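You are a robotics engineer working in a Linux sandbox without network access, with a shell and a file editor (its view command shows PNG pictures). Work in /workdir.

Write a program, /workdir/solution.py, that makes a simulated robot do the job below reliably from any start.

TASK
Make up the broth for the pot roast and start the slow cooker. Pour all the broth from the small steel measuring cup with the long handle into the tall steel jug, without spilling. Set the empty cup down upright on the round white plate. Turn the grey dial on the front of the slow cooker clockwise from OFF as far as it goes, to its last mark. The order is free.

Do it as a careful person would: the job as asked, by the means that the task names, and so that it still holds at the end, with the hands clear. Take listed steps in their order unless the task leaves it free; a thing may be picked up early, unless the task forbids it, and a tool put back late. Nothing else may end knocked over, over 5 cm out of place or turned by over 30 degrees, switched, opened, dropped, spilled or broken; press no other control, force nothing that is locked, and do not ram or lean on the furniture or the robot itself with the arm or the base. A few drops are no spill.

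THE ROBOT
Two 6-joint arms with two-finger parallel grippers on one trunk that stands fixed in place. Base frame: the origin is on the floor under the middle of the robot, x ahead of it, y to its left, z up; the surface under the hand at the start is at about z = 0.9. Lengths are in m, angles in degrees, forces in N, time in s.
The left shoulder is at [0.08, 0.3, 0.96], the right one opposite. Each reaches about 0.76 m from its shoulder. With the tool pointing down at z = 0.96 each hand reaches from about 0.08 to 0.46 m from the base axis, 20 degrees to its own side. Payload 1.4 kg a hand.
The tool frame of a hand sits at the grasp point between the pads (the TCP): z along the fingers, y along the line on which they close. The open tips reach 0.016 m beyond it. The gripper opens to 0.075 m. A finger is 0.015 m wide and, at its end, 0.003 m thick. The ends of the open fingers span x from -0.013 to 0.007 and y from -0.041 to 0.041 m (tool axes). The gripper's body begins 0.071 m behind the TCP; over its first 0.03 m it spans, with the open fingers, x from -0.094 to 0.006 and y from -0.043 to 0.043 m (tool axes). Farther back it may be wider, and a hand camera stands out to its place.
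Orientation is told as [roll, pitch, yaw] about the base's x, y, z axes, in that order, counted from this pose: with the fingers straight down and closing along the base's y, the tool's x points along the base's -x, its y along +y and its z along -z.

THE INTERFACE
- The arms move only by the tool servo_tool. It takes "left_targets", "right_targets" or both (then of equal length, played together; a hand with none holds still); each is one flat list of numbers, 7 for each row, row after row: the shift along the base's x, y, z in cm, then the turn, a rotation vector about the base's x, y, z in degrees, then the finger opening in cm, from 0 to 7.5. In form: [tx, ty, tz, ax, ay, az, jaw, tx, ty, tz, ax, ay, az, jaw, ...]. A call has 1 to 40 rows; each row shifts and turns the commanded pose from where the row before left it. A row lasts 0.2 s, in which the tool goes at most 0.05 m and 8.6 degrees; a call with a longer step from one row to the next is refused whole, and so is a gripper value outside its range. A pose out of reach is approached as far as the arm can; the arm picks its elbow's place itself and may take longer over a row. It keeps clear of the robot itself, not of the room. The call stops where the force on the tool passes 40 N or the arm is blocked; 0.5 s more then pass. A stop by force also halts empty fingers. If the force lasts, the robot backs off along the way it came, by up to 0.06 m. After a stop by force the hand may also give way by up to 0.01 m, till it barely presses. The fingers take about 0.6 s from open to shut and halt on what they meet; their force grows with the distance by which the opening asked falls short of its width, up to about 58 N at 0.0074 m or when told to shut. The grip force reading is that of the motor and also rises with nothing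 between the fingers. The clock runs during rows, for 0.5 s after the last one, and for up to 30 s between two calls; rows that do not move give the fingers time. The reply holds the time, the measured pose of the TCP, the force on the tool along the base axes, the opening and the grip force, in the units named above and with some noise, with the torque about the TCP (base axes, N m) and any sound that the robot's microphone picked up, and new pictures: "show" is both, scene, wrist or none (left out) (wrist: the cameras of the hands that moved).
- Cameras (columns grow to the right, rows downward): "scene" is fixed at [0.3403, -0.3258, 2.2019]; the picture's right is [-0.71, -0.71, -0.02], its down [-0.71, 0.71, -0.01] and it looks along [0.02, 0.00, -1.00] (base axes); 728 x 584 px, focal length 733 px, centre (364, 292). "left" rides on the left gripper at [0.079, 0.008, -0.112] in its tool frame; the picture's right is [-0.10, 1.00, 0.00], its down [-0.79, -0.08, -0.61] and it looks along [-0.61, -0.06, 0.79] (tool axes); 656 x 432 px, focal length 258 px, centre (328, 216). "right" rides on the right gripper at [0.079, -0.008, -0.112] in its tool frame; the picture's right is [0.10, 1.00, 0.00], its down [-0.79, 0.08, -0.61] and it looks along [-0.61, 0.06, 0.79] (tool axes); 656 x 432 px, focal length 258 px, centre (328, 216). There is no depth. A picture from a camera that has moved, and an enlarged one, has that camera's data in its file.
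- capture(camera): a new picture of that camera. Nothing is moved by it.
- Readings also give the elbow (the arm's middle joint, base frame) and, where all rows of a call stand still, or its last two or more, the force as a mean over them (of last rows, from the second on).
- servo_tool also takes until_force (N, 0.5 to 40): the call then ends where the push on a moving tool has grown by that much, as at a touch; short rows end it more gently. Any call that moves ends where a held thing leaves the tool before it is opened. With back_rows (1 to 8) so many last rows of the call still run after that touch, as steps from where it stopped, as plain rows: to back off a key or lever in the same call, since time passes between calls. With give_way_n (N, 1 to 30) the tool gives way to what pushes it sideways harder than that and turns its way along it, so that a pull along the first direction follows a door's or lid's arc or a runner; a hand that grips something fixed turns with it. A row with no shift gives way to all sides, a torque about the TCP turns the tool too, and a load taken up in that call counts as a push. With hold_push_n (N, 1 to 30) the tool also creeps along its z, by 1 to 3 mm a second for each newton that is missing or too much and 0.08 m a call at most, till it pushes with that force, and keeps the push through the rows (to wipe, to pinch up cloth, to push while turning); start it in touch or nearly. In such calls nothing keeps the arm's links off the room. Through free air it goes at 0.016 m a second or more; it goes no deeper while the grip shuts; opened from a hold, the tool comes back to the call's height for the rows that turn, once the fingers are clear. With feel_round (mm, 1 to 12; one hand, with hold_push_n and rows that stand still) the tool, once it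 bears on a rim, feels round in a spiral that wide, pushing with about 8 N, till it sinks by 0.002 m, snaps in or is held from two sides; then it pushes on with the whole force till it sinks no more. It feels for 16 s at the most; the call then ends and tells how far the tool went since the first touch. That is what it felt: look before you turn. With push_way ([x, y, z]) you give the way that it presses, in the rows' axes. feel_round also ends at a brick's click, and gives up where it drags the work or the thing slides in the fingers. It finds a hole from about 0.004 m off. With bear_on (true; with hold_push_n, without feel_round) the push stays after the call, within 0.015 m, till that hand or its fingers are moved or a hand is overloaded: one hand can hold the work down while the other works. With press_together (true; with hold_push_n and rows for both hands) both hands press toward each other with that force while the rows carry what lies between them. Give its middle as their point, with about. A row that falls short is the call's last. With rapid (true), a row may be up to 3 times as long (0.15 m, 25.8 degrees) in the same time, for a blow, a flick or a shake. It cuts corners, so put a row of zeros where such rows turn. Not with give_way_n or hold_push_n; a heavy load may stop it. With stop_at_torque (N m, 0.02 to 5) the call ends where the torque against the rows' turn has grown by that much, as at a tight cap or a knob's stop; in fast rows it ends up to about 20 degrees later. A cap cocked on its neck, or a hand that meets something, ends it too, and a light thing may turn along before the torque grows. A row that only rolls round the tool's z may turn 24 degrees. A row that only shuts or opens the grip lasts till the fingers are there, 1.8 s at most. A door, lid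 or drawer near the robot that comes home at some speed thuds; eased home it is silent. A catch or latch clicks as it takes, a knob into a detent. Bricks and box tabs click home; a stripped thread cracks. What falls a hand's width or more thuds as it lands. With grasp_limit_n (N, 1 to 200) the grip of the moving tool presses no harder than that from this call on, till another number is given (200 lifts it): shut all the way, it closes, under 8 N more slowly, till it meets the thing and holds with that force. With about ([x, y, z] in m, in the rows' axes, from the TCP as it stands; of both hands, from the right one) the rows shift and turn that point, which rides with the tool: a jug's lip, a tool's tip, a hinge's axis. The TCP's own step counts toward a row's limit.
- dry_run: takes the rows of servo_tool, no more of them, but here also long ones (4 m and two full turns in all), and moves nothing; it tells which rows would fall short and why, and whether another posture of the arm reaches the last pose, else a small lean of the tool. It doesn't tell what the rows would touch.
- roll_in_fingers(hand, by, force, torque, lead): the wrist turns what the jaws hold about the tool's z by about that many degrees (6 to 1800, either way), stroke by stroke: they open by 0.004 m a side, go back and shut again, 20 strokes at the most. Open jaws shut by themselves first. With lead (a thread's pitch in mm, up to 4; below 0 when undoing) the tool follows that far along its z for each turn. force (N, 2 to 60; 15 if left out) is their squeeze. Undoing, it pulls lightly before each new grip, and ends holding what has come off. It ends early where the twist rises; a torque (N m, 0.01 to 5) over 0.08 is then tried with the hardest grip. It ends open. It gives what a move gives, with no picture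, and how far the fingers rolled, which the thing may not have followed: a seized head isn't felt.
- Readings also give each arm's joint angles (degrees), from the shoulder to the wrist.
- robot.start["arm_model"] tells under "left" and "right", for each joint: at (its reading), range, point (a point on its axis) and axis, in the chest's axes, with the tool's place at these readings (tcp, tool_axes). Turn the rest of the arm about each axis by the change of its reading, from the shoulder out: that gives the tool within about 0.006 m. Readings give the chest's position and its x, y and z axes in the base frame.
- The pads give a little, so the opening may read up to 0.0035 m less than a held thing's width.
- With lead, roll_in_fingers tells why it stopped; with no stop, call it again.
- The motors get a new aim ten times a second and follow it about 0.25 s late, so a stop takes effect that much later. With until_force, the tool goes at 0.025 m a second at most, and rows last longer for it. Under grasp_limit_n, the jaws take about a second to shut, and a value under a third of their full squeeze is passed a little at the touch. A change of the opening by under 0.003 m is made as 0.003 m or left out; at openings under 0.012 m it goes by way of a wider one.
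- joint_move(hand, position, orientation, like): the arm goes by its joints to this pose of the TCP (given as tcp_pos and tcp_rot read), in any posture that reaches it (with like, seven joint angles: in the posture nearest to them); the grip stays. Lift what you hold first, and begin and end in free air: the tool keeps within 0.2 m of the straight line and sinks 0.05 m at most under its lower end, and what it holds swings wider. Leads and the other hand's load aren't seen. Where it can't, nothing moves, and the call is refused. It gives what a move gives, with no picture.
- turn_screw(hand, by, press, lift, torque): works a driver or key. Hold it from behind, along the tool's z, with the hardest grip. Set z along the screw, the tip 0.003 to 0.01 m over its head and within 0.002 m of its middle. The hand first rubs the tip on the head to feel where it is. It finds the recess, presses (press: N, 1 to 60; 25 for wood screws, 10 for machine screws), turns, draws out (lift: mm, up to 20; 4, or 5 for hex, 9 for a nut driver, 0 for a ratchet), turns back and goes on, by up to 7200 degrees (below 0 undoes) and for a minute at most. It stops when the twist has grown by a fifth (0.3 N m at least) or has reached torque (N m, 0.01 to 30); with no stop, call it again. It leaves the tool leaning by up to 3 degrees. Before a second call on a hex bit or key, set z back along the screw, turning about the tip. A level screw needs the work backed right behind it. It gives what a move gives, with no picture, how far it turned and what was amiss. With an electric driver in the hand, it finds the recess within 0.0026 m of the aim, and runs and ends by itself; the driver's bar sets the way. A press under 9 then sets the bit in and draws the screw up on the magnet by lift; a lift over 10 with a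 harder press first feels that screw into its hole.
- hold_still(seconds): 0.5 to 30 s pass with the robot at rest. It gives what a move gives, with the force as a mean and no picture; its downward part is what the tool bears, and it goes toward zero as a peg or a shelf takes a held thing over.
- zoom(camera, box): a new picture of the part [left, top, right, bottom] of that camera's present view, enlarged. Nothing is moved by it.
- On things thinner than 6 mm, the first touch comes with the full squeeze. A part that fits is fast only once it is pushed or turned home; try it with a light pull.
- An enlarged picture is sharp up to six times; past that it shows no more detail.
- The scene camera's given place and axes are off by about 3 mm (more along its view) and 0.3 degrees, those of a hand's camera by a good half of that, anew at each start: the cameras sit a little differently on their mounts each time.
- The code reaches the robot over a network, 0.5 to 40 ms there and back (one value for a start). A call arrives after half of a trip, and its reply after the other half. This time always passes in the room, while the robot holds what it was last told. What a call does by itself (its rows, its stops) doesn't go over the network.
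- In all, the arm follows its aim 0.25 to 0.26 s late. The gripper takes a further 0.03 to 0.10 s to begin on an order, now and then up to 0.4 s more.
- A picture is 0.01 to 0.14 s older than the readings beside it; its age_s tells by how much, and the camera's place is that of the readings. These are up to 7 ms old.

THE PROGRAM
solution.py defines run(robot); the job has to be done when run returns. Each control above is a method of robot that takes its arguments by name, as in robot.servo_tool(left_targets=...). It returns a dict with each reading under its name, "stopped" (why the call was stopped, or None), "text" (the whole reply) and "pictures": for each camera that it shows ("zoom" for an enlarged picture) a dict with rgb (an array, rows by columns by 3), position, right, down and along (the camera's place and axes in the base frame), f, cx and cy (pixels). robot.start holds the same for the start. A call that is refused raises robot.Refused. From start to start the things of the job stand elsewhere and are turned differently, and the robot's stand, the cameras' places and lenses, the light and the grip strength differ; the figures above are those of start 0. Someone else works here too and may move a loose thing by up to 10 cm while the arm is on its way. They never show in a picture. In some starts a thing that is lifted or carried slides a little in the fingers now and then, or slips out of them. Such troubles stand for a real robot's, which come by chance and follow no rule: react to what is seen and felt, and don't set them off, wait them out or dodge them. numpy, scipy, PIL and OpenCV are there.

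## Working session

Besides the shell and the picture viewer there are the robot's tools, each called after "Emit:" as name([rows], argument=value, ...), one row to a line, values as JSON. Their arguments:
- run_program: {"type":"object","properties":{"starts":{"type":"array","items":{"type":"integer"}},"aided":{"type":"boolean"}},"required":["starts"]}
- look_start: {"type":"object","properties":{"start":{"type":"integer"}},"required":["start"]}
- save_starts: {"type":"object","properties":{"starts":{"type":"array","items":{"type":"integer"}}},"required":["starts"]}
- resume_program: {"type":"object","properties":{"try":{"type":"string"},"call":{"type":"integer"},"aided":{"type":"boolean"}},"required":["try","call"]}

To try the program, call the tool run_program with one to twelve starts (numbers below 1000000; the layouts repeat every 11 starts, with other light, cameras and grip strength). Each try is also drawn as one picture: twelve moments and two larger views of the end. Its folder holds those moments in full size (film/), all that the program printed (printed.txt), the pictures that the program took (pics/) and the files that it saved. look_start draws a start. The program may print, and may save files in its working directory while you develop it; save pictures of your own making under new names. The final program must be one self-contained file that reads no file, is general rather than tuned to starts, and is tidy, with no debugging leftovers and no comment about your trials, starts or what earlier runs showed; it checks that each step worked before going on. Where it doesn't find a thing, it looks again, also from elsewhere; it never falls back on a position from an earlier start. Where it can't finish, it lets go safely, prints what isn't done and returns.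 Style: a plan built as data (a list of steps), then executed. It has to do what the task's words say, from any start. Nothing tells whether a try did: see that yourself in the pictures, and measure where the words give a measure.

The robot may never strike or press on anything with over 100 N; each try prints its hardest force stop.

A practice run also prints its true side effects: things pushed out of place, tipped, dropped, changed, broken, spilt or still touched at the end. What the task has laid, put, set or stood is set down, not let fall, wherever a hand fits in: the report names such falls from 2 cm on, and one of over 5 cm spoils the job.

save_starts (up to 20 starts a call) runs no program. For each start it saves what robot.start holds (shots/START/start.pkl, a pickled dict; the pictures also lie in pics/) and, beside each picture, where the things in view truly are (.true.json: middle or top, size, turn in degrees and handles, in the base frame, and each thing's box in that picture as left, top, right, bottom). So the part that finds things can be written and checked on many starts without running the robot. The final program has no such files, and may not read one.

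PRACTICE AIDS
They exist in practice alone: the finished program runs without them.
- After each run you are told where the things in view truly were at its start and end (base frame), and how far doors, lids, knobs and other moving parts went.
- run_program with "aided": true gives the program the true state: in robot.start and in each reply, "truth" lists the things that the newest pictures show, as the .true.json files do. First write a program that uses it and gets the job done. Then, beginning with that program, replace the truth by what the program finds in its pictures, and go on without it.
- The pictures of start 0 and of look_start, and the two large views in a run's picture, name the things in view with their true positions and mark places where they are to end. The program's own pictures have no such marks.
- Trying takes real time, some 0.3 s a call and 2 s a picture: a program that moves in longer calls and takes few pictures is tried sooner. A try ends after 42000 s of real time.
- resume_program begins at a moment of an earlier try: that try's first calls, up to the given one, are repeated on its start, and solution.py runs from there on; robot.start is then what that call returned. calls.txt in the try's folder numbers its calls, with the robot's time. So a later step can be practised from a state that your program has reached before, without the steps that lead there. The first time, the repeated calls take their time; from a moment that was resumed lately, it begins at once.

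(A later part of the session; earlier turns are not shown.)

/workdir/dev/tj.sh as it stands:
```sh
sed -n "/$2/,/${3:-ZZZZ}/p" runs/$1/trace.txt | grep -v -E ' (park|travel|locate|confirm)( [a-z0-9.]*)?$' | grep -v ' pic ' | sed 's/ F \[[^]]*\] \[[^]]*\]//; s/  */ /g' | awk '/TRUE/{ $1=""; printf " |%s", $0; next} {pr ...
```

Emit:
run_program(starts=[21,14,27,18,22,23], aided=true)

```text
start 21: the program ran to its end; ended at 227 s after 135 calls; force stops 0; side effects: none; picture: runs/028_start21/film.png
truly, at the start (base frame, m): measuring cup middle [0.691, -0.033, 0.926], turned -85.0 degrees; steel jug middle [0.603, -0.23, 0.964], turned -74.0 degrees; side plate middle [0.585, 0.201, 0.91], turned -88.0 degrees; heat dial middle [0.786, -0.255, 0.972], turned to -60.0 degrees (shut -60.0, open 60.0); top drawer unit drawer middle [0.712, 0.312, 0.779], slid to 0.0 (shut 0.0, open 0.475); second drawer unit drawer middle [0.712, 0.312, 0.635], slid to 0.0 (shut 0.0, open 0.475); timer key middle [0.795, -0.319, 0.963], slid to -0.0 (shut 0.0, open 0.002); clear key middle [0.795, -0.358, 0.963], slid to -0.0 (shut 0.0, open 0.002); red potato middle [0.813, 0.301, 0.939], turned -45.0 degrees; right pantry cupboard door middle [0.514, -0.449, 0.511], turned to 0.0 degrees (shut 0.0, open 108.0); left pantry cupboard door middle [0.514, -0.151, 0.511], turned to 0.0 degrees (shut 0.0, open 108.0); red potato middle [0.828, 0.398, 0.939], turned -61.0 degrees
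truly, at the end (base frame, m): measuring cup middle [0.607, 0.167, 0.932], turned -55.0 degrees; steel jug middle [0.6, -0.233, 0.964], turned -75.0 degrees; side plate middle [0.585, 0.201, 0.91], turned -88.0 degrees; heat dial middle [0.786, -0.255, 0.972], turned to 60.0 degrees (shut -60.0, open 60.0)
truly, parts that move: heat dial turns from -60 (shut) to 60 (open) degrees: -60 at the start, -60 to 60 on the way, 60 at the end; top drawer unit drawer slides from 0 (shut) to 475 (open) mm: 0 at the start, 0 to 0 on the way, 0 at the end; second drawer unit drawer slides from 0 (shut) to 475 (open) mm: 0 at the start, 0 to 0 on the way, 0 at the end; timer key slides from 0 (shut) to 2 (open) mm: -0 at the start, -0 to -0 on the way, -0 at the end; clear key slides from 0 (shut) to 2 (open) mm: -0 at the start, -0 to -0 on the way, -0 at the end; right pantry cupboard door turns from 0 (shut) to 108 (open) degrees: 0 at the start, 0 to 0 on the way, 0 at the end; left pantry cupboard door turns from 0 (shut) to 108 (open) degrees: 0 at the start, 0 to 0 on the way, 0 at the end; dial turns from 0 (shut) to 355 (open) degrees: 0 at the start, 0 to 0 on the way, 0 at the end

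start 14: the program ran to its end; ended at 430 s after 231 calls; force stops 0; side effects: measuring cup tipped; measuring cup on the floor; picture: runs/028_start14/film.png
truly, at the start (base frame, m): measuring cup middle [0.649, 0.07, 0.926], turned -92.0 degrees; steel jug middle [0.584, -0.146, 0.964], turned -113.0 degrees; side plate middle [0.587, 0.34, 0.91], turned -178.0 degrees; heat dial middle [0.786, -0.205, 0.972], turned to -60.0 degrees (shut -60.0, open 60.0); top drawer unit drawer middle [0.712, 0.362, 0.779], slid to 0.0 (shut 0.0, open 0.475); right pantry cupboard door middle [0.514, -0.399, 0.511], turned to 0.0 degrees (shut 0.0, open 108.0); second drawer unit drawer middle [0.712, 0.362, 0.635], slid to 0.0 (shut 0.0, open 0.475); red potato middle [0.813, 0.347, 0.939], turned -45.0 degrees; left pantry cupboard door middle [0.514, -0.101, 0.511], turned to 0.0 degrees (shut 0.0, open 108.0)
truly, at the end (base frame, m): steel jug middle [0.588, -0.162, 0.964], turned -120.0 degrees; side plate middle [0.587, 0.34, 0.91], turned -178.0 degrees; heat dial middle [0.786, -0.205, 0.972], turned to 60.0 degrees (shut -60.0, open 60.0)
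truly, parts that move: heat dial turns from -60 (shut) to 60 (open) degrees: -60 at the start, -60 to 60 on the way, 60 at the end; top drawer unit drawer slides from 0 (shut) to 475 (open) mm: 0 at the start, 0 to 0 on the way, 0 at the end; right pantry cupboard door turns from 0 (shut) to 108 (open) degrees: 0 at the start, 0 to 0 on the way, 0 at the end; second drawer unit drawer slides from 0 (shut) to 475 (open) mm: 0 at the start, 0 to 0 on the way, 0 at the end; left pantry cupboard door turns from 0 (shut) to 108 (open) degrees: 0 at the start, 0 to 0 on the way, 0 at the end; timer key slides from 0 (shut) to 2 (open) mm: -0 at the start, -0 to -0 on the way, -0 at the end; clear key slides from 0 (shut) to 2 (open) mm: -0 at the start, -0 to -0 on the way, -0 at the end; dial turns from 0 (shut) to 355 (open) degrees: 0 at the start, 0 to 0 on the way, 0 at the end
Trying to pour the broth into the jug: the cup is not in the fingers.
Trying to pour the broth into the jug: there is no safe way to take the cup.
Trying to pour the broth into the jug: there is no safe way to take the cup.
Trying to pour the broth into the jug: there is no safe way to take the cup.
Not done: pour the broth into the jug.
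Not done: set the empty cup on the plate.

start 27: the program ran to its end; ended at 273 s after 167 calls; force stops 0; side effects: none; picture: runs/028_start27/film.png
truly, at the start (base frame, m): measuring cup middle [0.603, -0.009, 0.926], turned 5.0 degrees; steel jug middle [0.631, -0.182, 0.964], turned -44.0 degrees; side plate middle [0.598, 0.278, 0.91], turned 30.0 degrees; heat dial middle [0.786, -0.255, 0.972], turned to -60.0 degrees (shut -60.0, open 60.0); top drawer unit drawer middle [0.712, 0.312, 0.779], slid to 0.0 (shut 0.0, open 0.475); second drawer unit drawer middle [0.712, 0.312, 0.635], slid to 0.0 (shut 0.0, open 0.475); red potato middle [0.813, 0.287, 0.939], turned -45.0 degrees; left pantry cupboard door middle [0.514, -0.151, 0.511], turned to 0.0 degrees (shut 0.0, open 108.0); right pantry cupboard door middle [0.514, -0.449, 0.511], turned to 0.0 degrees (shut 0.0, open 108.0); red potato middle [0.828, 0.384, 0.939], turned -61.0 degrees
truly, at the end (base frame, m): measuring cup middle [0.587, 0.321, 0.932], turned 107.0 degrees; steel jug middle [0.636, -0.178, 0.964], turned -44.0 degrees; side plate middle [0.598, 0.278, 0.91], turned 30.0 degrees; heat dial middle [0.786, -0.255, 0.972], turned to 60.0 degrees (shut -60.0, open 60.0)
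truly, parts that move: heat dial turns from -60 (shut) to 60 (open) degrees: -60 at the start, -60 to 60 on the way, 60 at the end; top drawer unit drawer slides from 0 (shut) to 475 (open) mm: 0 at the start, 0 to 0 on the way, 0 at the end; second drawer unit drawer slides from 0 (shut) to 475 (open) mm: 0 at the start, 0 to 0 on the way, 0 at the end; left pantry cupboard door turns from 0 (shut) to 108 (open) degrees: 0 at the start, 0 to 0 on the way, 0 at the end; right pantry cupboard door turns from 0 (shut) to 108 (open) degrees: 0 at the start, 0 to 0 on the way, 0 at the end; dial turns from 0 (shut) to 355 (open) degrees: 0 at the start, 0 to 0 on the way, 0 at the end; timer key slides from 0 (shut) to 2 (open) mm: -0 at the start, -0 to -0 on the way, -0 at the end; clear key slides from 0 (shut) to 2 (open) mm: -0 at the start, -0 to -0 on the way, -0 at the end

start 18: the program ran to its end; ended at 246 s after 141 calls; force stops 0; side effects: none; picture: runs/028_start18/film.png
truly, at the start (base frame, m): measuring cup middle [0.605, 0.074, 0.926], turned -3.0 degrees; steel jug middle [0.659, -0.257, 0.964], turned 39.0 degrees; side plate middle [0.594, 0.272, 0.91], turned -170.0 degrees; heat dial middle [0.786, -0.205, 0.972], turned to -60.0 degrees (shut -60.0, open 60.0); top drawer unit drawer middle [0.712, 0.362, 0.779], slid to 0.0 (shut 0.0, open 0.475); right pantry cupboard door middle [0.514, -0.399, 0.511], turned to 0.0 degrees (shut 0.0, open 108.0); second drawer unit drawer middle [0.712, 0.362, 0.635], slid to 0.0 (shut 0.0, open 0.475); red potato middle [0.813, 0.339, 0.939], turned -45.0 degrees; left pantry cupboard door middle [0.514, -0.101, 0.511], turned to 0.0 degrees (shut 0.0, open 108.0)
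truly, at the end (base frame, m): measuring cup middle [0.59, 0.23, 0.932], turned -92.0 degrees; steel jug middle [0.663, -0.252, 0.964], turned 37.0 degrees; side plate middle [0.594, 0.272, 0.91], turned -170.0 degrees; heat dial middle [0.786, -0.205, 0.972], turned to 60.0 degrees (shut -60.0, open 60.0)
truly, parts that move: heat dial turns from -60 (shut) to 60 (open) degrees: -60 at the start, -60 to 60 on the way, 60 at the end; top drawer unit drawer slides from 0 (shut) to 475 (open) mm: 0 at the start, 0 to 0 on the way, 0 at the end; right pantry cupboard door turns from 0 (shut) to 108 (open) degrees: 0 at the start, 0 to 0 on the way, 0 at the end; second drawer unit drawer slides from 0 (shut) to 475 (open) mm: 0 at the start, 0 to 0 on the way, 0 at the end; left pantry cupboard door turns from 0 (shut) to 108 (open) degrees: 0 at the start, 0 to 0 on the way, 0 at the end; dial turns from 0 (shut) to 355 (open) degrees: 0 at the start, 0 to 0 on the way, 0 at the end; timer key slides from 0 (shut) to 2 (open) mm: -0 at the start, -0 to -0 on the way, -0 at the end; clear key slides from 0 (shut) to 2 (open) mm: -0 at the start, -0 to -0 on the way, -0 at the end

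start 22: the program ran to its end; ended at 171 s after 113 calls; force stops 0; side effects: none; picture: runs/028_start22/film.png
truly, at the start (base frame, m): measuring cup middle [0.458, -0.442, 0.926], turned -95.0 degrees; steel jug middle [0.316, -0.654, 0.964], turned 159.0 degrees; side plate middle [0.6, -0.249, 0.91], turned 45.0 degrees; heat dial middle [0.375, -0.736, 0.972], turned to -60.0 degrees (shut -60.0, open 60.0); timer key middle [0.337, -0.788, 0.963], slid to -0.0 (shut 0.0, open 0.002); onion piece middle [0.405, -0.824, 1.066], turned -51.0 degrees; onion piece middle [0.461, -0.775, 1.065], turned 153.0 degrees; onion piece middle [0.373, -0.864, 1.065], turned -163.0 degrees; onion piece middle [0.407, -0.857, 1.066], turned -173.0 degrees; onion piece middle [0.502, -0.764, 1.065], turned -54.0 degrees; onion piece middle [0.494, -0.774, 1.065], turned -46.0 degrees; onion piece middle [0.517, -0.766, 1.066], turned -66.0 degrees; onion piece middle [0.387, -0.897, 1.065], turned -159.0 degrees; onion piece middle [0.363, -0.914, 1.065], turned -101.0 degrees; onion piece middle [0.338, -0.925, 1.066], turned -112.0 degrees; onion piece middle [0.509, -0.796, 1.067], turned -88.0 degrees
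truly, at the end (base frame, m): measuring cup middle [0.59, -0.298, 0.932], turned -92.0 degrees; steel jug middle [0.314, -0.653, 0.964], turned 156.0 degrees; side plate middle [0.6, -0.249, 0.91], turned 45.0 degrees; heat dial middle [0.375, -0.736, 0.972], turned to 60.0 degrees (shut -60.0, open 60.0); timer key middle [0.337, -0.788, 0.963], slid to -0.0 (shut 0.0, open 0.002); clear key middle [0.309, -0.815, 0.963], slid to -0.0 (shut 0.0, open 0.002)
truly, parts that move: heat dial turns from -60 (shut) to 60 (open) degrees: -60 at the start, -60 to 60 on the way, 60 at the end; timer key slides from 0 (shut) to 2 (open) mm: -0 at the start, -0 to -0 on the way, -0 at the end; clear key slides from 0 (shut) to 2 (open) mm: -0 at the start, -0 to -0 on the way, -0 at the end; dial turns from 0 (shut) to 355 (open) degrees: 0 at the start, 0 to 0 on the way, 0 at the end; top drawer unit drawer slides from 0 (shut) to 475 (open) mm: 0 at the start, 0 to 0 on the way, 0 at the end; second drawer unit drawer slides from 0 (shut) to 475 (open) mm: 0 at the start, 0 to 0 on the way, 0 at the end

start 23: the program ran to its end; ended at 178 s after 113 calls; force stops 0; side effects: none; picture: runs/028_start23/film.png
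truly, at the start (base frame, m): measuring cup middle [0.45, -0.119, 0.926], turned 163.0 degrees; steel jug middle [0.466, -0.283, 0.964], turned 83.0 degrees; side plate middle [0.542, 0.141, 0.91], turned 78.0 degrees; heat dial middle [0.686, -0.405, 0.972], turned to -60.0 degrees (shut -60.0, open 60.0); top drawer unit drawer middle [0.612, 0.162, 0.779], slid to 0.0 (shut 0.0, open 0.475); left pantry cupboard door middle [0.414, -0.301, 0.511], turned to 0.0 degrees (shut 0.0, open 108.0); second drawer unit drawer middle [0.612, 0.162, 0.635], slid to 0.0 (shut 0.0, open 0.475); timer key middle [0.695, -0.469, 0.963], slid to -0.0 (shut 0.0, open 0.002); clear key middle [0.695, -0.508, 0.963], slid to -0.0 (shut 0.0, open 0.002)
truly, at the end (base frame, m): measuring cup middle [0.507, 0.121, 0.932], turned -148.0 degrees; steel jug middle [0.462, -0.271, 0.964], turned 80.0 degrees; side plate middle [0.542, 0.141, 0.91], turned 78.0 degrees; heat dial middle [0.686, -0.405, 0.972], turned to 60.0 degrees (shut -60.0, open 60.0)
truly, parts that move: heat dial turns from -60 (shut) to 60 (open) degrees: -60 at the start, -60 to 60 on the way, 60 at the end; top drawer unit drawer slides from 0 (shut) to 475 (open) mm: 0 at the start, 0 to 0 on the way, 0 at the end; left pantry cupboard door turns from 0 (shut) to 108 (open) degrees: 0 at the start, 0 to 0 on the way, 0 at the end; second drawer unit drawer slides from 0 (shut) to 475 (open) mm: 0 at the start, 0 to 0 on the way, 0 at the end; timer key slides from 0 (shut) to 2 (open) mm: -0 at the start, -0 to -0 on the way, -0 at the end; clear key slides from 0 (shut) to 2 (open) mm: -0 at the start, -0 to -0 on the way, -0 at the end; dial turns from 0 (shut) to 355 (open) degrees: 0 at the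 start, 0 to 0 on the way, 0 at the end
```

```bash
cd /workdir && ls runs | tail -12 && sh dev/tj.sh 028_start14 'STEP pour' 'STEP make' | head -120; cat runs/028_start14/printed.txt | tail -20
```

```text
026_start7
026_start9
027_start1
027_start10
027_start16
027_start8
028_start14
028_start18
028_start21
028_start22
028_start23
028_start27

 9.2 STEP pour the broth into the jug
 9.2 plate [0.588 0.345 0.92 ] yaw 2 merit 0.48
 9.2 cup [0.652 0.116 0.951] yaw -91 merit 0.96
 9.2 jug [ 0.578 -0.161 1.027] yaw 66 merit 0.58
 9.2 move_jug
 25.9 r # 13 17 [ 0.538 -0.22 1.104] err [ 1. -2. 2.] [ 0.1 -0.6 -0.1] gap 0.045 0.1 
 25.9 confirm cup 0.02
 25.9 cup [0.652 0.116 0.951] yaw -91 merit 0.96
 25.9 confirm jug 0.008
 25.9 jug [ 0.579 -0.161 1.027] yaw 66 merit 0.59
 25.9 confirm plate 0.02
 25.9 plate [0.588 0.345 0.92 ] yaw 0 merit 0.48
 25.9 sight merit 0.75 shift [-6.169 -4.967 11.068] turn [ 2.5 -0.3 -0.3]
 25.9 learn [ 0.6 0.9 0.4 -0.9 1.1 -1. ] [ 2. 4. -0.]
 28.3 r # 18 2 [ 0.557 -0.214 1.08 ] err [-3. 2. 0.] [-0.7 0.6 0.1] gap 0.045 0.0 
 29.0 r # 19 1 [ 0.562 -0.216 1.08 ] err [1. 0. 0.] [0.2 0. 0.2] gap 0.045 0.1 
 31.7 r # 20 11 [ 0.588 -0.212 1.021] err [1. 0. 6.] [ 0.3 -0.5 0.1] gap 0.045 0.0 
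 32.7 r # 21 1 [ 0.587 -0.213 1.011] err [ 0. -1. -4.] [0.2 0.3 0. ] gap 0.045 0.0 
 33.4 r # 22 1 [ 0.587 -0.212 1.013] err [ 1. 1. -2.] [0.2 0.2 0. ] gap 0.045 0.1 
 34.9 r # 23 3 [ 0.588 -0.212 1.013] err [ 1. 1. -2.] [0.1 0.1 0.3] gap 0.0051 53.8 
 39.1 r # 24 18 [ 0.58 -0.366 1.014] err [ -8. 6. -17.] [ 0.1 2.8 -0. ] gap 0.0051 53.9 
 39.1 put_down
 40.2 r # 25 3 [ 0.578 -0.366 1.013] err [-10. 6. 0.] [0. 1.9 0. ] gap 0.0049 54.3 
 41.1 r # 26 2 [ 0.582 -0.37 1.013] err [-6. 2. -0.] [0.3 0.9 0. ] gap 0.0049 54.2 
 42.1 r # 27 1 [ 0.584 -0.371 1.012] err [-4. 1. -1.] [ 0.4 0.7 -0. ] gap 0.0049 53.8 
 42.1 let_go
 43.4 r # 28 3 [ 0.597 -0.375 1.018] err [10. -2. 5.] [-0.1 -2.7 -0. ] gap 0.045 0.0 
 46.1 r # 29 11 [ 0.566 -0.385 1.062] err [ 10. -5. -11.] [-0.2 0.1 -0.7] gap 0.045 0.0 
 47.0 r # 30 2 [ 0.56 -0.383 1.103] err [ 5. -4. -5.] [-0.4 -0.5 -0.6] gap 0.045 0.0 
 50.4 r # 31 13 [ 0.173 -0.492 1.124] err [ 3. -1. 4.] [-0.7 -0.4 0.4] gap 0.045 0.1 
 50.4 jug [ 0.573 -0.316 1.027] yaw 68 merit 0.59
 50.4 cup [0.652 0.116 0.951] yaw -91 merit 0.95
 50.4 safest take the cup: right risk 0.36 cost 0.87 lean 90 at [ 0.102 0. -0.001]
 50.4 lift_cup
 59.3 r # 34 32 [0.601 0.059 1.057] err [-2. -0. 11.] [-0.4 -0.9 0.8] gap 0.036 0.0 
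 59.3 confirm cup 0.008
 59.3 cup [0.652 0.116 0.951] yaw -91 merit 0.94
 59.3 confirm jug 0.02
 59.3 jug [ 0.573 -0.316 1.027] yaw 68 merit 0.59
 59.3 confirm plate 0.02
 59.3 plate [0.588 0.345 0.92 ] yaw 3 merit 0.47
 59.3 sight merit 0.63 shift [-0.346 9.679 -5.784] turn [0.8 2. 0.1]
 59.3 learn [ 0.2 0.2 0.6 -0.9 1. -2.6] [-1. 0. -0.]
 63.3 r # 39 11 [ 0.617 -0.025 0.968] err [ 4. 2. -2.] [ 0.1 -0. -0.2] gap 0.036 0.0 
 64.2 r # 40 2 [ 0.617 -0.025 0.959] err [ 4. 3. -1.] [ 0.1 -0. -0.2] gap 0.036 0.0 
 65.0 r # 41 1 [ 0.612 -0.026 0.949] err [ -1. 1. -11.] [-0.1 1.1 -0.1] gap 0.036 0.0 
 65.9 r # 42 2 [ 0.612 -0.027 0.951] err [-1. 0. 1.] [ 0.2 -0.1 -0.2] gap 0.036 0.0 
 65.9 cup [0.652 0.116 0.951] yaw -91 merit 0.96
 68.7 r # 44 8 [0.646 0.01 0.946] err [-3. -5. -4.] [ 0.2 -0.2 0.1] gap 0.036 0.1 
 69.6 r # 45 2 [0.65 0.014 0.951] err [ 1. -0. 1.] [ 0.2 -0.2 0.2] gap 0.036 0.1 
 71.0 r # 46 3 [0.653 0.015 0.959] err [3. 1. 9.] [ 1.1 -1.2 0.2] gap 0.0018 54.3 
 71.7 r # 47 1 [0.652 0.015 0.96 ] err [ 3. 1. -2.] [ 0.5 -0.1 -0.2] gap 0.0018 54.3 
 73.0 r # 48 4 [0.651 0.015 0.963] err [ 1. 0. -22.] [-2.5 3.2 -0.4] gap 0.0017 53.9 
 74.4 r # 49 4 [0.649 0.014 0.971] err [ -1. -0. -14.] [-0.5 1.8 -0.1] gap 0.0017 54.0 
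 75.5 r # 50 3 [0.648 0.015 0.973] err [ -1. 1. -12.] [-0.3 1.2 0. ] gap 0.0017 54.0 
 76.4 r # 51 2 [0.649 0.015 0.979] err [-0. 0. -6.] [-0.1 0.5 -0. ] gap 0.0017 54.2 
 76.4 safest pour: right risk 0.00 cost 0.00 lean 90 at [ 0.102 0. -0.001]
 85.2 r # 52 40 [ 0.529 -0.397 1.153] err [37. 31. 56.] [-0.7 -1.2 6.2] gap 0.0018 54.0 
 87.1 r # 53 7 [ 0.493 -0.427 1.119] err [ 1. 2. 22.] [-1.3 -1.7 0.6] gap 0.0018 54.1 
 87.8 r # 54 1 [ 0.493 -0.427 1.119] err [ 1. 2. 22.] [-1.3 -1.7 0.6] gap 0.0018 53.8 
 89.2 r # 55 4 [ 0.49 -0.427 1.097] err [-1. 1. 0.] [-0.3 -0.1 0.2] gap 0.0018 54.1 
 89.2 find_rim [ 0.569 -0.35 1.098] yaw 2 merit 0.71
 89.2 line_up [-0.001 0.014 0. ]
 90.5 r # 57 3 [ 0.49 -0.442 1.09 ] err [-3. 1. -7.] [ 0.3 0.7 -0.4] gap 0.0018 53.7 
 91.5 r # 58 2 [ 0.493 -0.443 1.101] err [ 1. -0. 4.] [-0.5 -0.5 -0. ] gap 0.0018 54.6 
 92.2 r # 59 1 [ 0.492 -0.442 1.1 ] err [-0. 0. 3.] [-0.4 -0.3 0.3] gap 0.0018 53.7 
 92.9 r # 60 1 [ 0.493 -0.443 1.1 ] err [ 0. -0. 3.] [ 0.1 -0.4 -0. ] gap 0.0018 54.2 
 100.7 r # 61 36 [ 0.497 -0.27 1.158] err [-1. -2. 7.] [0.5 2.1 2.3] gap 0.0014 54.1 
 104.6 r # 62 17 [ 0.494 -0.443 1.107] err [ 1. -1. 10.] [-0.3 -1.5 -0.1] gap 0.0006 53.7 
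 104.6 recover
 104.6 let_go
 106.1 r # 63 3 [ 0.493 -0.443 1.107] err [ 1. -1. 10.] [ 0. -1.4 -0.1] gap 0.0356 0.2 
 108.9 r # 64 11 [ 0.435 -0.444 1.121] err [ 2. -2. 3.] [-0.5 -0.8 -0.1] gap 0.0356 0.0 heard: thud, thud
 109.8 r # 65 2 [ 0.435 -0.442 1.15 ] err [ 1. -1. -3.] [-0. -0.3 -0.1] gap 0.0356 0.1 
 113.1 r # 66 13 [ 0.171 -0.493 1.119] err [ 1. -2. -1.] [-1.8 0.9 2.4] gap 0.0356 0.0 
 113.1 plate [0.588 0.344 0.92 ] yaw 0 merit 0.49
 113.1 cup None
 113.1 cup None
 116.0 l # 70 5 [0.059 0.522 1.119] err [-1. 2. -1.] [ 0.2 0.2 -0.3] gap 0.075 0.1 
 117.7 r # 71 5 [ 0.062 -0.521 1.121] err [ 2. -1. 1.] [-1.5 1.4 2.8] gap 0.0356 0.0 
 117.7 cup None
 120.5 l # 73 8 [0.249 0.41 1.116] err [-2. 0. -4.] [-0.3 0.4 0.6] gap 0.075 0.0 
 122.7 r # 74 8 [ 0.251 -0.413 1.118] err [ 0. -3. -2.] [-2. 0.6 2.6] gap 0.0356 0.0 
 122.7 cup None
 127.2 l # 76 16 [0.436 0.303 1.235] err [-4. 3. -5.] [0.1 0.7 0.7] gap 0.075 0.1 
 127.2 cup None
 132.3 l # 78 19 [0.172 0.492 1.123] err [2. 1. 3.] [ 1.1 0.6 -0.4] gap 0.075 0.1 
 135.8 l # 79 14 [0.348 0.545 1.24 ] err [-3. 1. -0.] [ 0.8 -0.1 0.8] gap 0.075 0.0 
 135.8 cup None
 139.8 l # 81 14 [0.171 0.492 1.123] err [1. 1. 3.] [1.1 0.8 0.1] gap 0.075 0.0 
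 145.0 l # 82 22 [0.402 0.144 1.239] err [-2. 5. -1.] [0.6 0.2 1.4] gap 0.075 0.1 
 145.0 cup [ 0.982 -0.629 0.951] yaw -154 merit 0.40
 150.6 l # 84 22 [0.171 0.493 1.123] err [1. 2. 3.] [1. 1.4 0.4] gap 0.075 0.0 
 150.6 jug [ 0.573 -0.316 1.027] yaw 68 merit 0.57
 150.6 cup None
 154.7 r # 87 5 [ 0.168 -0.492 1.119] err [-2. -1. -1.] [-2. 1. 2.8] gap 0.0356 0.1 
 154.7 cup None
 156.7 l # 89 4 [0.063 0.523 1.121] err [3. 3. 1.] [0.4 1.3 0.4] gap 0.075 0.1 
 158.3 r # 90 5 [ 0.06 -0.521 1.121] err [ 0. -1. 1.] [-1.6 1.7 3.1] gap 0.0356 0.0 
 158.3 cup None
 161.5 l # 92 9 [0.249 0.41 1.118] err [-2. 0. -2.] [0.3 1.3 1.3] gap 0.075 0.1 
 163.8 r # 93 8 [ 0.249 -0.412 1.118] err [-2. -2. -2.] [-1.8 0.5 2.5] gap 0.0356 0.1 
 163.8 cup None
 168.2 l # 95 16 [0.438 0.303 1.238] err [-2. 3. -2.] [0.5 0.7 1.6] gap 0.075 0.1 
 168.2 cup None
 173.3 l # 97 19 [0.171 0.494 1.123] err [1. 4. 3.] [0.6 1.3 0.5] gap 0.075 0.0 
 176.8 l # 98 14 [0.347 0.545 1.239] err [-4. 1. -1.] [0.8 0.6 2. ] gap 0.075 0.1 
 176.8 cup None
 180.8 l # 100 14 [0.172 0.492 1.122] err [2. 2. 2.] [0.7 1.5 1.3] gap 0.075 0.0 
 186.0 l # 101 22 [0.403 0.142 1.238] err [-1. 3. -2.] [ 0.6 -0.2 2.5] gap 0.075 0.2 
 186.0 cup [ 0.922 -0.549 0.951] yaw -120 merit 0.39
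 191.4 l # 103 21 [0.172 0.493 1.126] err [2. 2. 6.] [0.6 1.1 1.4] gap 0.075 0.0 
 191.4 TROUBLE safest there is no safe way to take the cup
 191.4 recover
 193.4 r # 104 5 [ 0.169 -0.494 1.119] err [-1. -3. -1.] [-1.8 1.3 3. ] gap 0.0356 0.0 
 193.4 plate [0.588 0.345 0.92 ] yaw 1 merit 0.49
 193.4 cup None
 193.4 cup None
 196.2 l # 108 4 [0.061 0.522 1.125] err [1. 2. 5.] [0.2 0.9 1.2] gap 0.075 0.1 
Trying to pour the broth into the jug: the cup is not in the fingers.
Trying to pour the broth into the jug: there is no safe way to take the cup.
Trying to pour the broth into the jug: there is no safe way to take the cup.
Trying to pour the broth into the jug: there is no safe way to take the cup.
Not done: pour the broth into the jug.
Not done: set the empty cup on the plate.
```

```bash
cd /workdir && cat src/f_job.py
```

```text
# ---------------------------------------------------------------------------- the job

FINDERS = {'cooker': find_cooker, 'jug': find_jug, 'cup': find_cup, 'plate': find_plate}
OUTLINES = {'cooker': PANEL, 'jug': JUG_RIM, 'cup': CUP_OUTLINE, 'plate': PLATE_RIM}
LOOSE = ('cup', 'jug', 'plate')
HELD_GAPS = {'jug': (0.0008, 0.016), 'cup': (0.0006, 0.008)}
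JAWS = {'jug': JUG_JAW, 'cup': CUP_JAW}


def around(point, reach=0.16):
    return dict(low=point[:2] - reach, high=point[:2] + reach)


@dataclass(frozen=True)
class Load:
    """A thing in a hand, with the tool's pose on it."""
    name: str
    arm: Arm
    grip: Pose


class Cook:
    def __init__(self, robot):
        self.robot = robot
        self.arms = {side: Arm(robot, side) for side in SIDES}
        self.overview = View(robot.start['pictures']['scene'])
        self.scene = {}
        self.load = None
        self.jug_home = None
        self.poured = False

    # ------------------------------------------------------------------------ looking

    def view(self, camera, picture):
        arm = self.arms.get(camera)
        return View(picture, arm.pose @ arm.reading.inverse()) if arm else View(picture)

    def capture(self, camera):
        return self.view(camera, self.robot.capture(camera=camera)['pictures'][camera])

    def zoom(self, camera, view, point, reach):
        return self.view(camera, self.robot.zoom(camera=camera, box=view.box(point, reach))['pictures']['zoom'])

    def close_up(self, point, reach):
        return self.zoom('scene', self.overview, point, reach)

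    def glance(self, name, near):
        """The pose of a thing if the scene camera shows it near a pose."""
        found = FINDERS[name](self.close_up(near.p, 0.2), **around(near.p))
        return found and found[0]

    def search(self, name):
        """Poses in which a thing is seen, from the handiest look on."""
        if name in self.scene:
            yield self.glance(name, self.scene[name])
        for rank in range(3):
            self.clear_hands(rank)
            found = FINDERS[name](self.capture('scene'))
            yield found and self.glance(name, found[0])
        for arm, swing in itertools.product(self.arms.values(), (0.0, 40.0, -25.0, 75.0)):
            if not self.grip_of(arm):
                azimuth = SIDES[arm.side] * swing
                self.travel(arm, Pose(SWIVEL[arm.side] + 0.38 * heading(azimuth) + 0.28 * Z,
                                      tool_axes(60.0, azimuth, 90.0 * SIDES[arm.side])))
                found = FINDERS[name](self.capture(arm.side))
                self.park(arm)
                yield found and found[0]

    def locate(self, name):
        for pose in self.search(name):
            if pose:
                self.scene[name] = pose
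                return pose
        raise Trouble(f'the {name} is not to be seen')

    def confirm(self, name, within=0.008):
        """Make sure that nobody has moved a thing, as far as the arms let that be seen."""
        seen = self.glance(name, self.scene[name])
        if seen and apart(seen, self.scene[name]) > within:
            self.scene[name] = seen
            raise Trouble(f'the {name} has been moved')

    def sight(self, arm, name, spot):
        """Let the hand's camera show how the hand stands to a spot on a thing."""
        thing, view = self.scene[name], self.capture(arm.side)
        if name == 'cooker':
            view = self.zoom(arm.side, view, thing.carry(-0.04 * Y[None])[0], 0.1)
        found = sight(view, OUTLINES[name], thing, arm.pose.p)
        if not found:
            raise Trouble(f'the {name} is not where it was')
        arm.learn(found[0] @ Pose(spot), thing @ Pose(spot))
        return view, found[0]

    def line_up(self, name, cup):
        """How far the held cup truly is from this pose; None if the jug or plate under it has been moved."""
        thing = self.scene[name]
        if not self.overview.sees(thing.p):
            return np.zeros(3)
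        view = self.close_up((cup.p + thing.p) / 2, 0.17)
        seen = settle(view, OUTLINES[name], thing)
        if apart(seen, thing) > 0.008 or view.match(OUTLINES[name], seen) < 0.2:
            return None
        rim = find_rim(view, cup.p)
        return flat(rim[0].p - cup.p) if rim else np.zeros(3)

    # ------------------------------------------------------------------------ moving and handling

    def free_arm(self, side):
        if self.load:
            raise Trouble(f'the {self.load.name} is still in the hand')
        return self.arms[side]

    def grip_of(self, arm):
        return self.load.grip if self.load and self.load.arm is arm else None

    def travel(self, arm, goal, jaw=None):
        grip = self.grip_of(arm)
        if grip:
            arm.follow(plan_route(without(self.scene, 'cup'), arm.side, arm.goal, goal, arm.gap, cup_in_hand(grip)), STEADY)
        else:
            arm.start_afresh()
            arm.jaw = arm.jaw if jaw is None else jaw
            arm.follow(plan_route(self.scene, arm.side, arm.goal, goal, arm.jaw), BRISK, unwind=True)

    def park(self, arm, rank=0):
        goal = plan_park(self.scene, self.overview, arm.side, rank, self.grip_of(arm))
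        if np.linalg.norm(goal.p - arm.pose.p) > 0.04:
            self.travel(arm, goal)

    def come_near(self, arm, name, tool):
        """Bring the open hand to where its camera can show how it stands to a thing that it is to touch."""
        thing = self.scene[name]
        self.travel(arm, plan_look(self.scene, arm.side, thing.carry(OUTLINES[name][:, 0]), tool, JAWS[name]), JAWS[name])
        for other in LOOSE:
            self.confirm(other, 0.008 if other == name else 0.02)
        self.sight(arm, name, (thing.inverse() @ tool).p)

    def take(self, name, arm, grip):
        arm.grip(0.0)
        arm.start_afresh()
        self.load = Load(name, arm, grip)
        self.check_grip()

    def holding(self):
        low, high = HELD_GAPS[self.load.name]
        return low < self.load.arm.gap < high

    def check_grip(self):
        if not self.holding():
            raise Trouble(f'the {self.load.name} is not in the fingers')

    def put_down(self, pose):
        self.check_grip()
        arm, tool = self.load.arm, pose @ self.load.grip
        if self.load.name == 'cup':
            arm.set_down(dipped(tool))
        else:
            arm.reach(tool, tries=2)
        self.scene[self.load.name] = pose
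        self.let_go()

    def let_go(self):
        name, arm, self.load = self.load.name, self.load.arm, None
        arm.grip(JAWS[name])
        arm.retreat()
        self.park(arm)

    def move_jug(self, plan):
        arm, tool, goal = self.free_arm(plan.side), self.scene['jug'] @ plan.grip, plan.path[-1]
        self.come_near(arm, 'jug', tool)
        arm.reach(withdrawn(tool), STEADY, tries=1)
        arm.reach(tool)
        self.take('jug', arm, self.scene['jug'].inverse() @ arm.pose)
        self.jug_home = self.jug_home or self.scene['jug']
        way = raised(plan.path, JUG_RELIEF) @ self.load.grip
        arm.follow(list(way), (0.05, 10.0))
        self.put_down(goal)
        if apart(self.locate('jug'), goal) > 0.03:
            raise Trouble('the jug is not where it was to go')

    def lift_cup(self, plan):
        arm, tool = self.free_arm(plan.side), self.scene['cup'] @ plan.grip
        above, before, at = cup_approach(tool)
        self.come_near(arm, 'cup', at)
        arm.follow([Pose(flat(above.p) + arm.goal.p[2] * Z, at.R), raised(before, 0.02)], STEADY)
        arm.reach(raised(before, 0.01), tries=1)
        arm.reach(before, tries=2)
        self.confirm('cup')
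        arm.reach(at, tries=2)
        self.take('cup', arm, plan.grip)
        arm.follow([raised(at, 0.012)])
        arm.reach(raised(tool, 0.035))
        self.check_grip()

    def fetch_cup(self):
        """Take the cup by its handle, after swinging that round to where a hand can take it."""
        for _ in range(6):
            self.locate('cup')
            plan = safest(fetch_options(self.scene, not self.poured), 'take the cup')
            if plan.grip:
                return self.lift_cup(plan)
            self.swing_handle(plan)
        raise Trouble("the cup's handle does not come round")

    def swing_handle(self, stroke):
        arm, tools = self.free_arm(stroke.side), stroke.path
        self.come_near(arm, 'cup', tools[0])
        arm.jaw = 0.0
        self.travel(arm, withdrawn(tools[0]))
        arm.reach(tools[0].shifted(0.012 * Z - 0.02 * tools[0].R[:, 2]), tries=2)
        arm.reach(tools[0], tries=2)
        for tool in tools[1:]:
            arm.reach(tool, tries=1)
        arm.follow([arm.goal.shifted(0.012 * unit(tools.p[-2] - tools.p[-1])), withdrawn(arm.goal)])
        self.park(arm)

    def rest_cup(self):
        arm, grip = self.load.arm, self.load.grip
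        cup = plan_rest(self.scene, arm.side, grip, not self.poured).path
        self.travel(arm, raised(cup, 0.035) @ grip)
        self.put_down(cup)

    def recover(self):
        """Set down what is held, take the hands away, and forget what their cameras showed."""
        if self.load:
            name, arm, grip = self.load.name, self.load.arm, self.load.grip
            held = arm.pose @ grip.inverse()
            below = upright(flat(held.p) + self.scene[name].p[2] * Z, held.yaw)
            if not self.holding():
                self.scene[name] = below
                self.let_go()
            elif name == 'jug':
                self.put_down(below)
            else:
                arm.follow(between(arm.goal, upright(held.p + 0.03 * Z, held.yaw) @ grip, SWIVEL[arm.side]), STEADY)
                self.rest_cup()
        for arm in self.arms.values():
            if arm.pose.p[2] < 1.06:
                if arm.jaw == 0.0 and arm.gap > 0.003:
                    arm.grip(DIAL_JAW)
                arm.retreat()
            self.park(arm)
            arm.set_bias(0 * arm.bias)

    # ------------------------------------------------------------------------ the steps

    def raise_hands(self):
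        for arm in self.arms.values():
            arm.start_afresh()
            arm.follow([Pose(arm.goal.p + (1.05 - arm.goal.p[2]) * Z, tool_axes(25.0, facing(arm.side, arm.goal.p)))], BRISK)
            self.park(arm)

    def survey(self):
        self.overview = self.capture('scene')
        for name, finder in FINDERS.items():
            found = finder(self.overview)
            if found:
                self.scene[name] = found[0]
            self.locate(name)
        self.scene['dial'] = self.scene['cooker']
        self.clear_hands()

    def make_room(self, planner=plan_room):
        self.locate('jug')
        plan = planner(self.scene, self.overview)
        if plan:
            self.move_jug(plan)

    def turn_dial(self):
        plan = plan_dial(self.scene)
        arm = self.free_arm(plan.side)
        self.travel(arm, plan.path[0] @ plan.grip, DIAL_JAW)
        angle = dial_angle(*self.sight(arm, 'cooker', np.zeros(3)))[0]

        def tool(at, away=0.0):
            return on_dial(self.scene['cooker'], at) @ Pose(-away * X) @ plan.grip

        arm.follow([tool(at, HOVER) for at in np.linspace(DIAL_OFF, angle, 6)], STEADY)
        arm.reach(tool(angle, 0.024), tries=2)
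        arm.reach(tool(angle))
        arm.grip(0.0, DIAL_SQUEEZE)
        if not 0.006 < arm.gap < 0.02:
            raise Trouble("the dial's rib is not between the fingers")
        arm.follow([tool(at) for at in np.linspace(angle, DIAL_LAST + DIAL_OVERTURN, 28)], (0.05, 30.0), pause=2)
        arm.follow([tool(DIAL_LAST + 3)])
        arm.grip(DIAL_JAW)
        arm.follow([tool(DIAL_LAST, HOVER)])
        angle = dial_angle(*self.sight(arm, 'cooker', np.zeros(3)))[0]
        self.park(arm)
        if angle < DIAL_LAST - 12:
            raise Trouble('the dial is short of its last mark')

    def return_jug(self):
        for _ in range(3):
            jug, home = self.locate('jug'), self.jug_home
            if not home or apart(jug, home) < 0.035 and abs(wrap(jug.yaw - home.yaw)) < 18:
                return
            self.move_jug(plan_return(self.scene, home))
        raise Trouble('the jug does not stand as it stood')

    def tip_cup(self, cups, off):
        """Take the cup through its pouring poses and back. Tells whether it is empty then.

        What it was seen to be off by may lie in the arm or in the grip, so each gets half of it.
        """
        arm = self.load.arm
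        grip = (arm.pose @ self.load.grip.inverse()).shifted(off / 2).inverse() @ arm.pose
        tools = list(cups.shifted(-off / 2) @ grip)
        arm.reach(tools[0])
        arm.follow(tools[1:], (0.1, 40.0), pause=8)
        arm.follow(tools[-3::-2], (0.12, 42.0), pause=3)
        self.check_grip()
        cup = (arm.pose @ grip.inverse()).shifted(off / 2)
        view = self.close_up(cup.p, 0.12)
        rim = find_rim(view, cup.p)
        return broth_share(view, rim[0] if rim else cup, disc(0.7 * CUP_R)) < 0.3

    def pour(self):
        if not self.load:
            self.locate('plate')
            self.locate('cup')
            self.make_room(plan_access)
            self.fetch_cup()
        arm, grip = self.load.arm, self.load.grip
        for _ in range(4):
            cups = safest([plan_pour(self.scene, arm.side, grip)], 'pour').path
            self.travel(arm, cups[0] @ grip)
            arm.reach(arm.goal)
            self.check_grip()
            off = self.line_up('jug', arm.pose @ grip.inverse())
            if off is None:
                self.locate('jug')
            elif self.tip_cup(cups, off):
                self.poured = True
                return
        raise Trouble('there is still broth in the cup')

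    def serve(self):
        for _ in range(5):
            if not self.load:
                self.fetch_cup()
            arm, grip = self.load.arm, self.load.grip
            self.locate('plate')
            plan = plan_serve(self.scene, arm.side, grip)
            if plan.risk > TOO_RISKY:
                self.rest_cup()
                continue
            self.travel(arm, raised(plan.path, 0.035) @ grip)
            arm.reach(arm.goal, tries=2)
            off = self.line_up('plate', arm.pose @ grip.inverse())
            if off is not None:
                self.put_down(plan.path.shifted(-off))
                plate = self.locate('plate')
                rim = find_rim(self.close_up(plate.p, 0.15), self.scene['cup'].p)
                if apart(rim[0] if rim else self.locate('cup'), plate) < 0.03:
                    return
        raise Trouble('the cup does not stand on the plate')

    def clear_hands(self, rank=0):
        for arm in self.arms.values():
            self.park(arm, rank)


# ---------------------------------------------------------------------------- the plan

@dataclass(frozen=True)
class Step:
    goal: str
    action: callable
    needs: tuple = ()
    tries: int = 4


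PLAN = [
    Step('raise the hands', Cook.raise_hands),
    Step('find the cooker, jug, cup and plate', Cook.survey, tries=2),
    Step('pour the broth into the jug', Cook.pour, (Cook.survey,)),
    Step('set the empty cup on the plate', Cook.serve, (Cook.pour,)),
    Step('make room in front of the dial', Cook.make_room, (Cook.survey,), tries=6),
    Step('turn the dial to its last mark', Cook.turn_dial, (Cook.survey,)),
    Step('put the jug back', Cook.return_jug, (Cook.survey,), tries=6),
    Step('take the hands clear', Cook.clear_hands),
]


def attempt(cook, step):
    """Carry a step out, again after any trouble. Tells whether it worked."""
    for _ in range(step.tries):
        for action in (step.action, Cook.recover):
            try:
                action(cook)
            except (Trouble, cook.robot.Refused) as trouble:
                print(f'Trying to {step.goal}: {trouble}.')
            else:
                if action is step.action:
                    return True
    return False


def run(robot):
    cook, done = Cook(robot), []
    for step in PLAN:
        if all(need in done for need in step.needs) and attempt(cook, step):
            done.append(step.action)
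        else:
            print(f'Not done: {step.goal}.')
```

```bash
cd /workdir && cat src/e_motion.py; ls runs/028_start14/ runs/028_start14/film | head -80
```

```text
# ---------------------------------------------------------------------------- moving an arm

ROW_TIME, ROWS_A_CALL = 0.2, 40
BRISK, STEADY, GENTLE = (0.2, 40.0), (0.09, 20.0), (0.035, 12.0)
LOST_MOTION = 0.012


class Arm:
    """A soft arm. `goal` is where its tool should be and `pose` where it is reckoned to be.

    `bias` is what the joints' readings and the scene camera's place are off by, as far as the hand's
    camera has shown it. `windup` is what has been added to the command to make up for friction and
    a load's weight.
    """
    BIAS_SPREAD = np.array([1.0, 1.2, 1.5, 2.5, 2.5, 3.0, 0.006, 0.006, 0.001])
    SIGHT_SPREAD = np.array([0.0005, 0.0005, 0.0005, 1.2, 1.2, 1.2])

    def __init__(self, robot, side):
        self.robot, self.side, self.jaw, self.bias = robot, side, WIDE_OPEN, np.zeros(9)
        self.read(robot.start)
        self.goal, self.windup = self.pose, np.zeros(6)

    def read(self, reply):
        axes = Rotation.from_euler('xyz', reply[f'{self.side}_tcp_rot'], degrees=True).as_matrix() @ FINGERS_DOWN
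        self.reading = Pose(np.array(reply[f'{self.side}_tcp_pos']), axes)
        self.gap = reply[f'{self.side}_finger_gap']

    def start_afresh(self):
        """Count on from where the tool has got to."""
        self.goal, self.windup = self.pose, self.windup + difference(self.pose, self.goal)

    def set_bias(self, bias):
        self.start_afresh()
        self.bias = bias
        self.goal = self.pose

    def effects(self, reading, point):
        return np.hstack([joint_effects(self.side, reading, point), np.eye(6, 3)])

    def error(self, reading):
        return self.effects(reading, reading.p) @ self.bias

    @property
    def pose(self):
        return self.reading.moved(self.error(self.reading))

    def aim(self, pose):
        """What the arm reads when its tool is at a pose."""
        return pose.moved(-self.error(pose.moved(-self.error(pose))))

    def learn(self, seeming, real):
        """Put the likeliest share of the blame on each joint for a thing seen off its place."""
        effects = self.effects(self.reading, self.reading.p + seeming.p - self.pose.p)
        spread = effects * self.BIAS_SPREAD ** 2
        expected = spread @ effects.T + np.diag(self.SIGHT_SPREAD ** 2)
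        self.set_bias(self.bias + spread.T @ np.linalg.solve(expected, difference(seeming, real)))

    def send(self, moves, pace=GENTLE, pause=0, **options):
        """Make moves, each a shift and a turn, at no more than a pace of metres and degrees a second."""
        rows = []
        for move in moves:
            count = int(np.ceil(max(np.linalg.norm(move[:3]) / pace[0], np.linalg.norm(move[3:]) / pace[1], 1e-6) / ROW_TIME))
            rows += [np.r_[100 * move[:3] / count, move[3:] / count, 100 * self.jaw]] * count
        rows += [np.r_[np.zeros(6), 100 * self.jaw]] * pause
        for first in range(0, len(rows), ROWS_A_CALL):
            targets = np.concatenate(rows[first:first + ROWS_A_CALL]).tolist()
            reply = self.robot.servo_tool(**{f'{self.side}_targets': targets}, show='none', **options)
            self.read(reply)
            if reply['stopped']:
                self.goal, self.windup = self.pose, np.zeros(6)
                raise Trouble(f"the {self.side} arm was stopped: {reply['stopped']}")

    def follow(self, poses, pace=GENTLE, pause=0, unwind=False):
        aims = [self.aim(pose) for pose in (self.goal, *poses)]
        relief = self.windup * unwind
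        self.goal, self.windup = poses[-1], self.windup - relief
        self.send([difference(a, b) - relief / len(poses) for a, b in zip(aims, aims[1:])], pace, pause)

    def reach(self, goal, pace=GENTLE, tries=3):
        """Go to a pose and work off what the arm falls short by."""
        self.follow([goal], pace)
        for _ in range(tries):
            miss = difference(self.pose, goal)
            if np.linalg.norm(miss[:3]) < 0.0025 and np.linalg.norm(miss[3:]) < 1.2:
                return
            self.windup = self.windup + miss
            self.send([miss])
        if np.linalg.norm(goal.p - self.pose.p) > 0.025:
            raise Trouble(f'the {self.side} hand does not get to its place')

    def grip(self, jaw, force=200):
        self.jaw = jaw
        self.send([], pause=3, grasp_limit_n=force)

    def set_down(self, goal):
        """Lower a load till what is under it bears it."""
        self.reach(raised(goal, 0.016), tries=2)
        self.follow([raised(goal, 0.006)], unwind=True)
        for _ in range(12):
            before = self.pose.p[2]
            self.follow([raised(self.goal, -0.005)])
            if before - self.pose.p[2] < 0.002 and self.pose.p[2] - self.goal.p[2] > 0.008:
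                self.follow([raised(self.goal, 0.006)])
                return
        raise Trouble('nothing takes the load over')

    def retreat(self):
        """Draw the open fingers back along their length and lift them. Drawing back lets the arm sag."""
        self.start_afresh()
        start = raised(self.goal, LOST_MOTION)
        self.follow([start, backed(start)])
        self.follow([withdrawn(backed(start, 0.02))], STEADY)
runs/028_start14/:
calls.txt
film
film.png
p01_s.jpg
p01_s.pkl
p02_sz.jpg
p02_sz.pkl
p03_sz.jpg
p03_sz.pkl
p04_sz.jpg
p04_sz.pkl
p05_sz.jpg
p05_sz.pkl
p06_sz.jpg
p06_sz.pkl
p07_sz.jpg
p07_sz.pkl
p08_sz.jpg
p08_sz.pkl
p09_sz.jpg
p09_sz.pkl
p10_sz.jpg
p10_sz.pkl
p11_sz.jpg
p11_sz.pkl
p12_r.jpg
p12_r.pkl
p13_sz.jpg
p13_sz.pkl
p14_sz.jpg
p14_sz.pkl
p15_sz.jpg
p15_sz.pkl
p16_sz.jpg
p16_sz.pkl
p17_sz.jpg
p17_sz.pkl
p18_r.jpg
p18_r.pkl
p19_sz.jpg
p19_sz.pkl
p20_sz.jpg
p20_sz.pkl
p21_sz.jpg
p21_sz.pkl
p22_sz.jpg
p22_sz.pkl
p23_s.jpg
p23_s.pkl
p24_s.jpg
p24_s.pkl
p25_s.jpg
p25_s.pkl
p26_l.jpg
p26_l.pkl
p27_l.jpg
p27_l.pkl
p28_l.jpg
p28_l.pkl
p29_sz.jpg
p29_sz.pkl
p30_sz.jpg
p30_sz.pkl
p31_s.jpg
p31_s.pkl
p32_s.jpg
p32_s.pkl
p33_s.jpg
p33_s.pkl
p34_l.jpg
p34_l.pkl
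p35_l.jpg
p35_l.pkl
p36_l.jpg
p36_l.pkl
p37_sz.jpg
p37_sz.pkl
p38_sz.jpg
p38_sz.pkl
```

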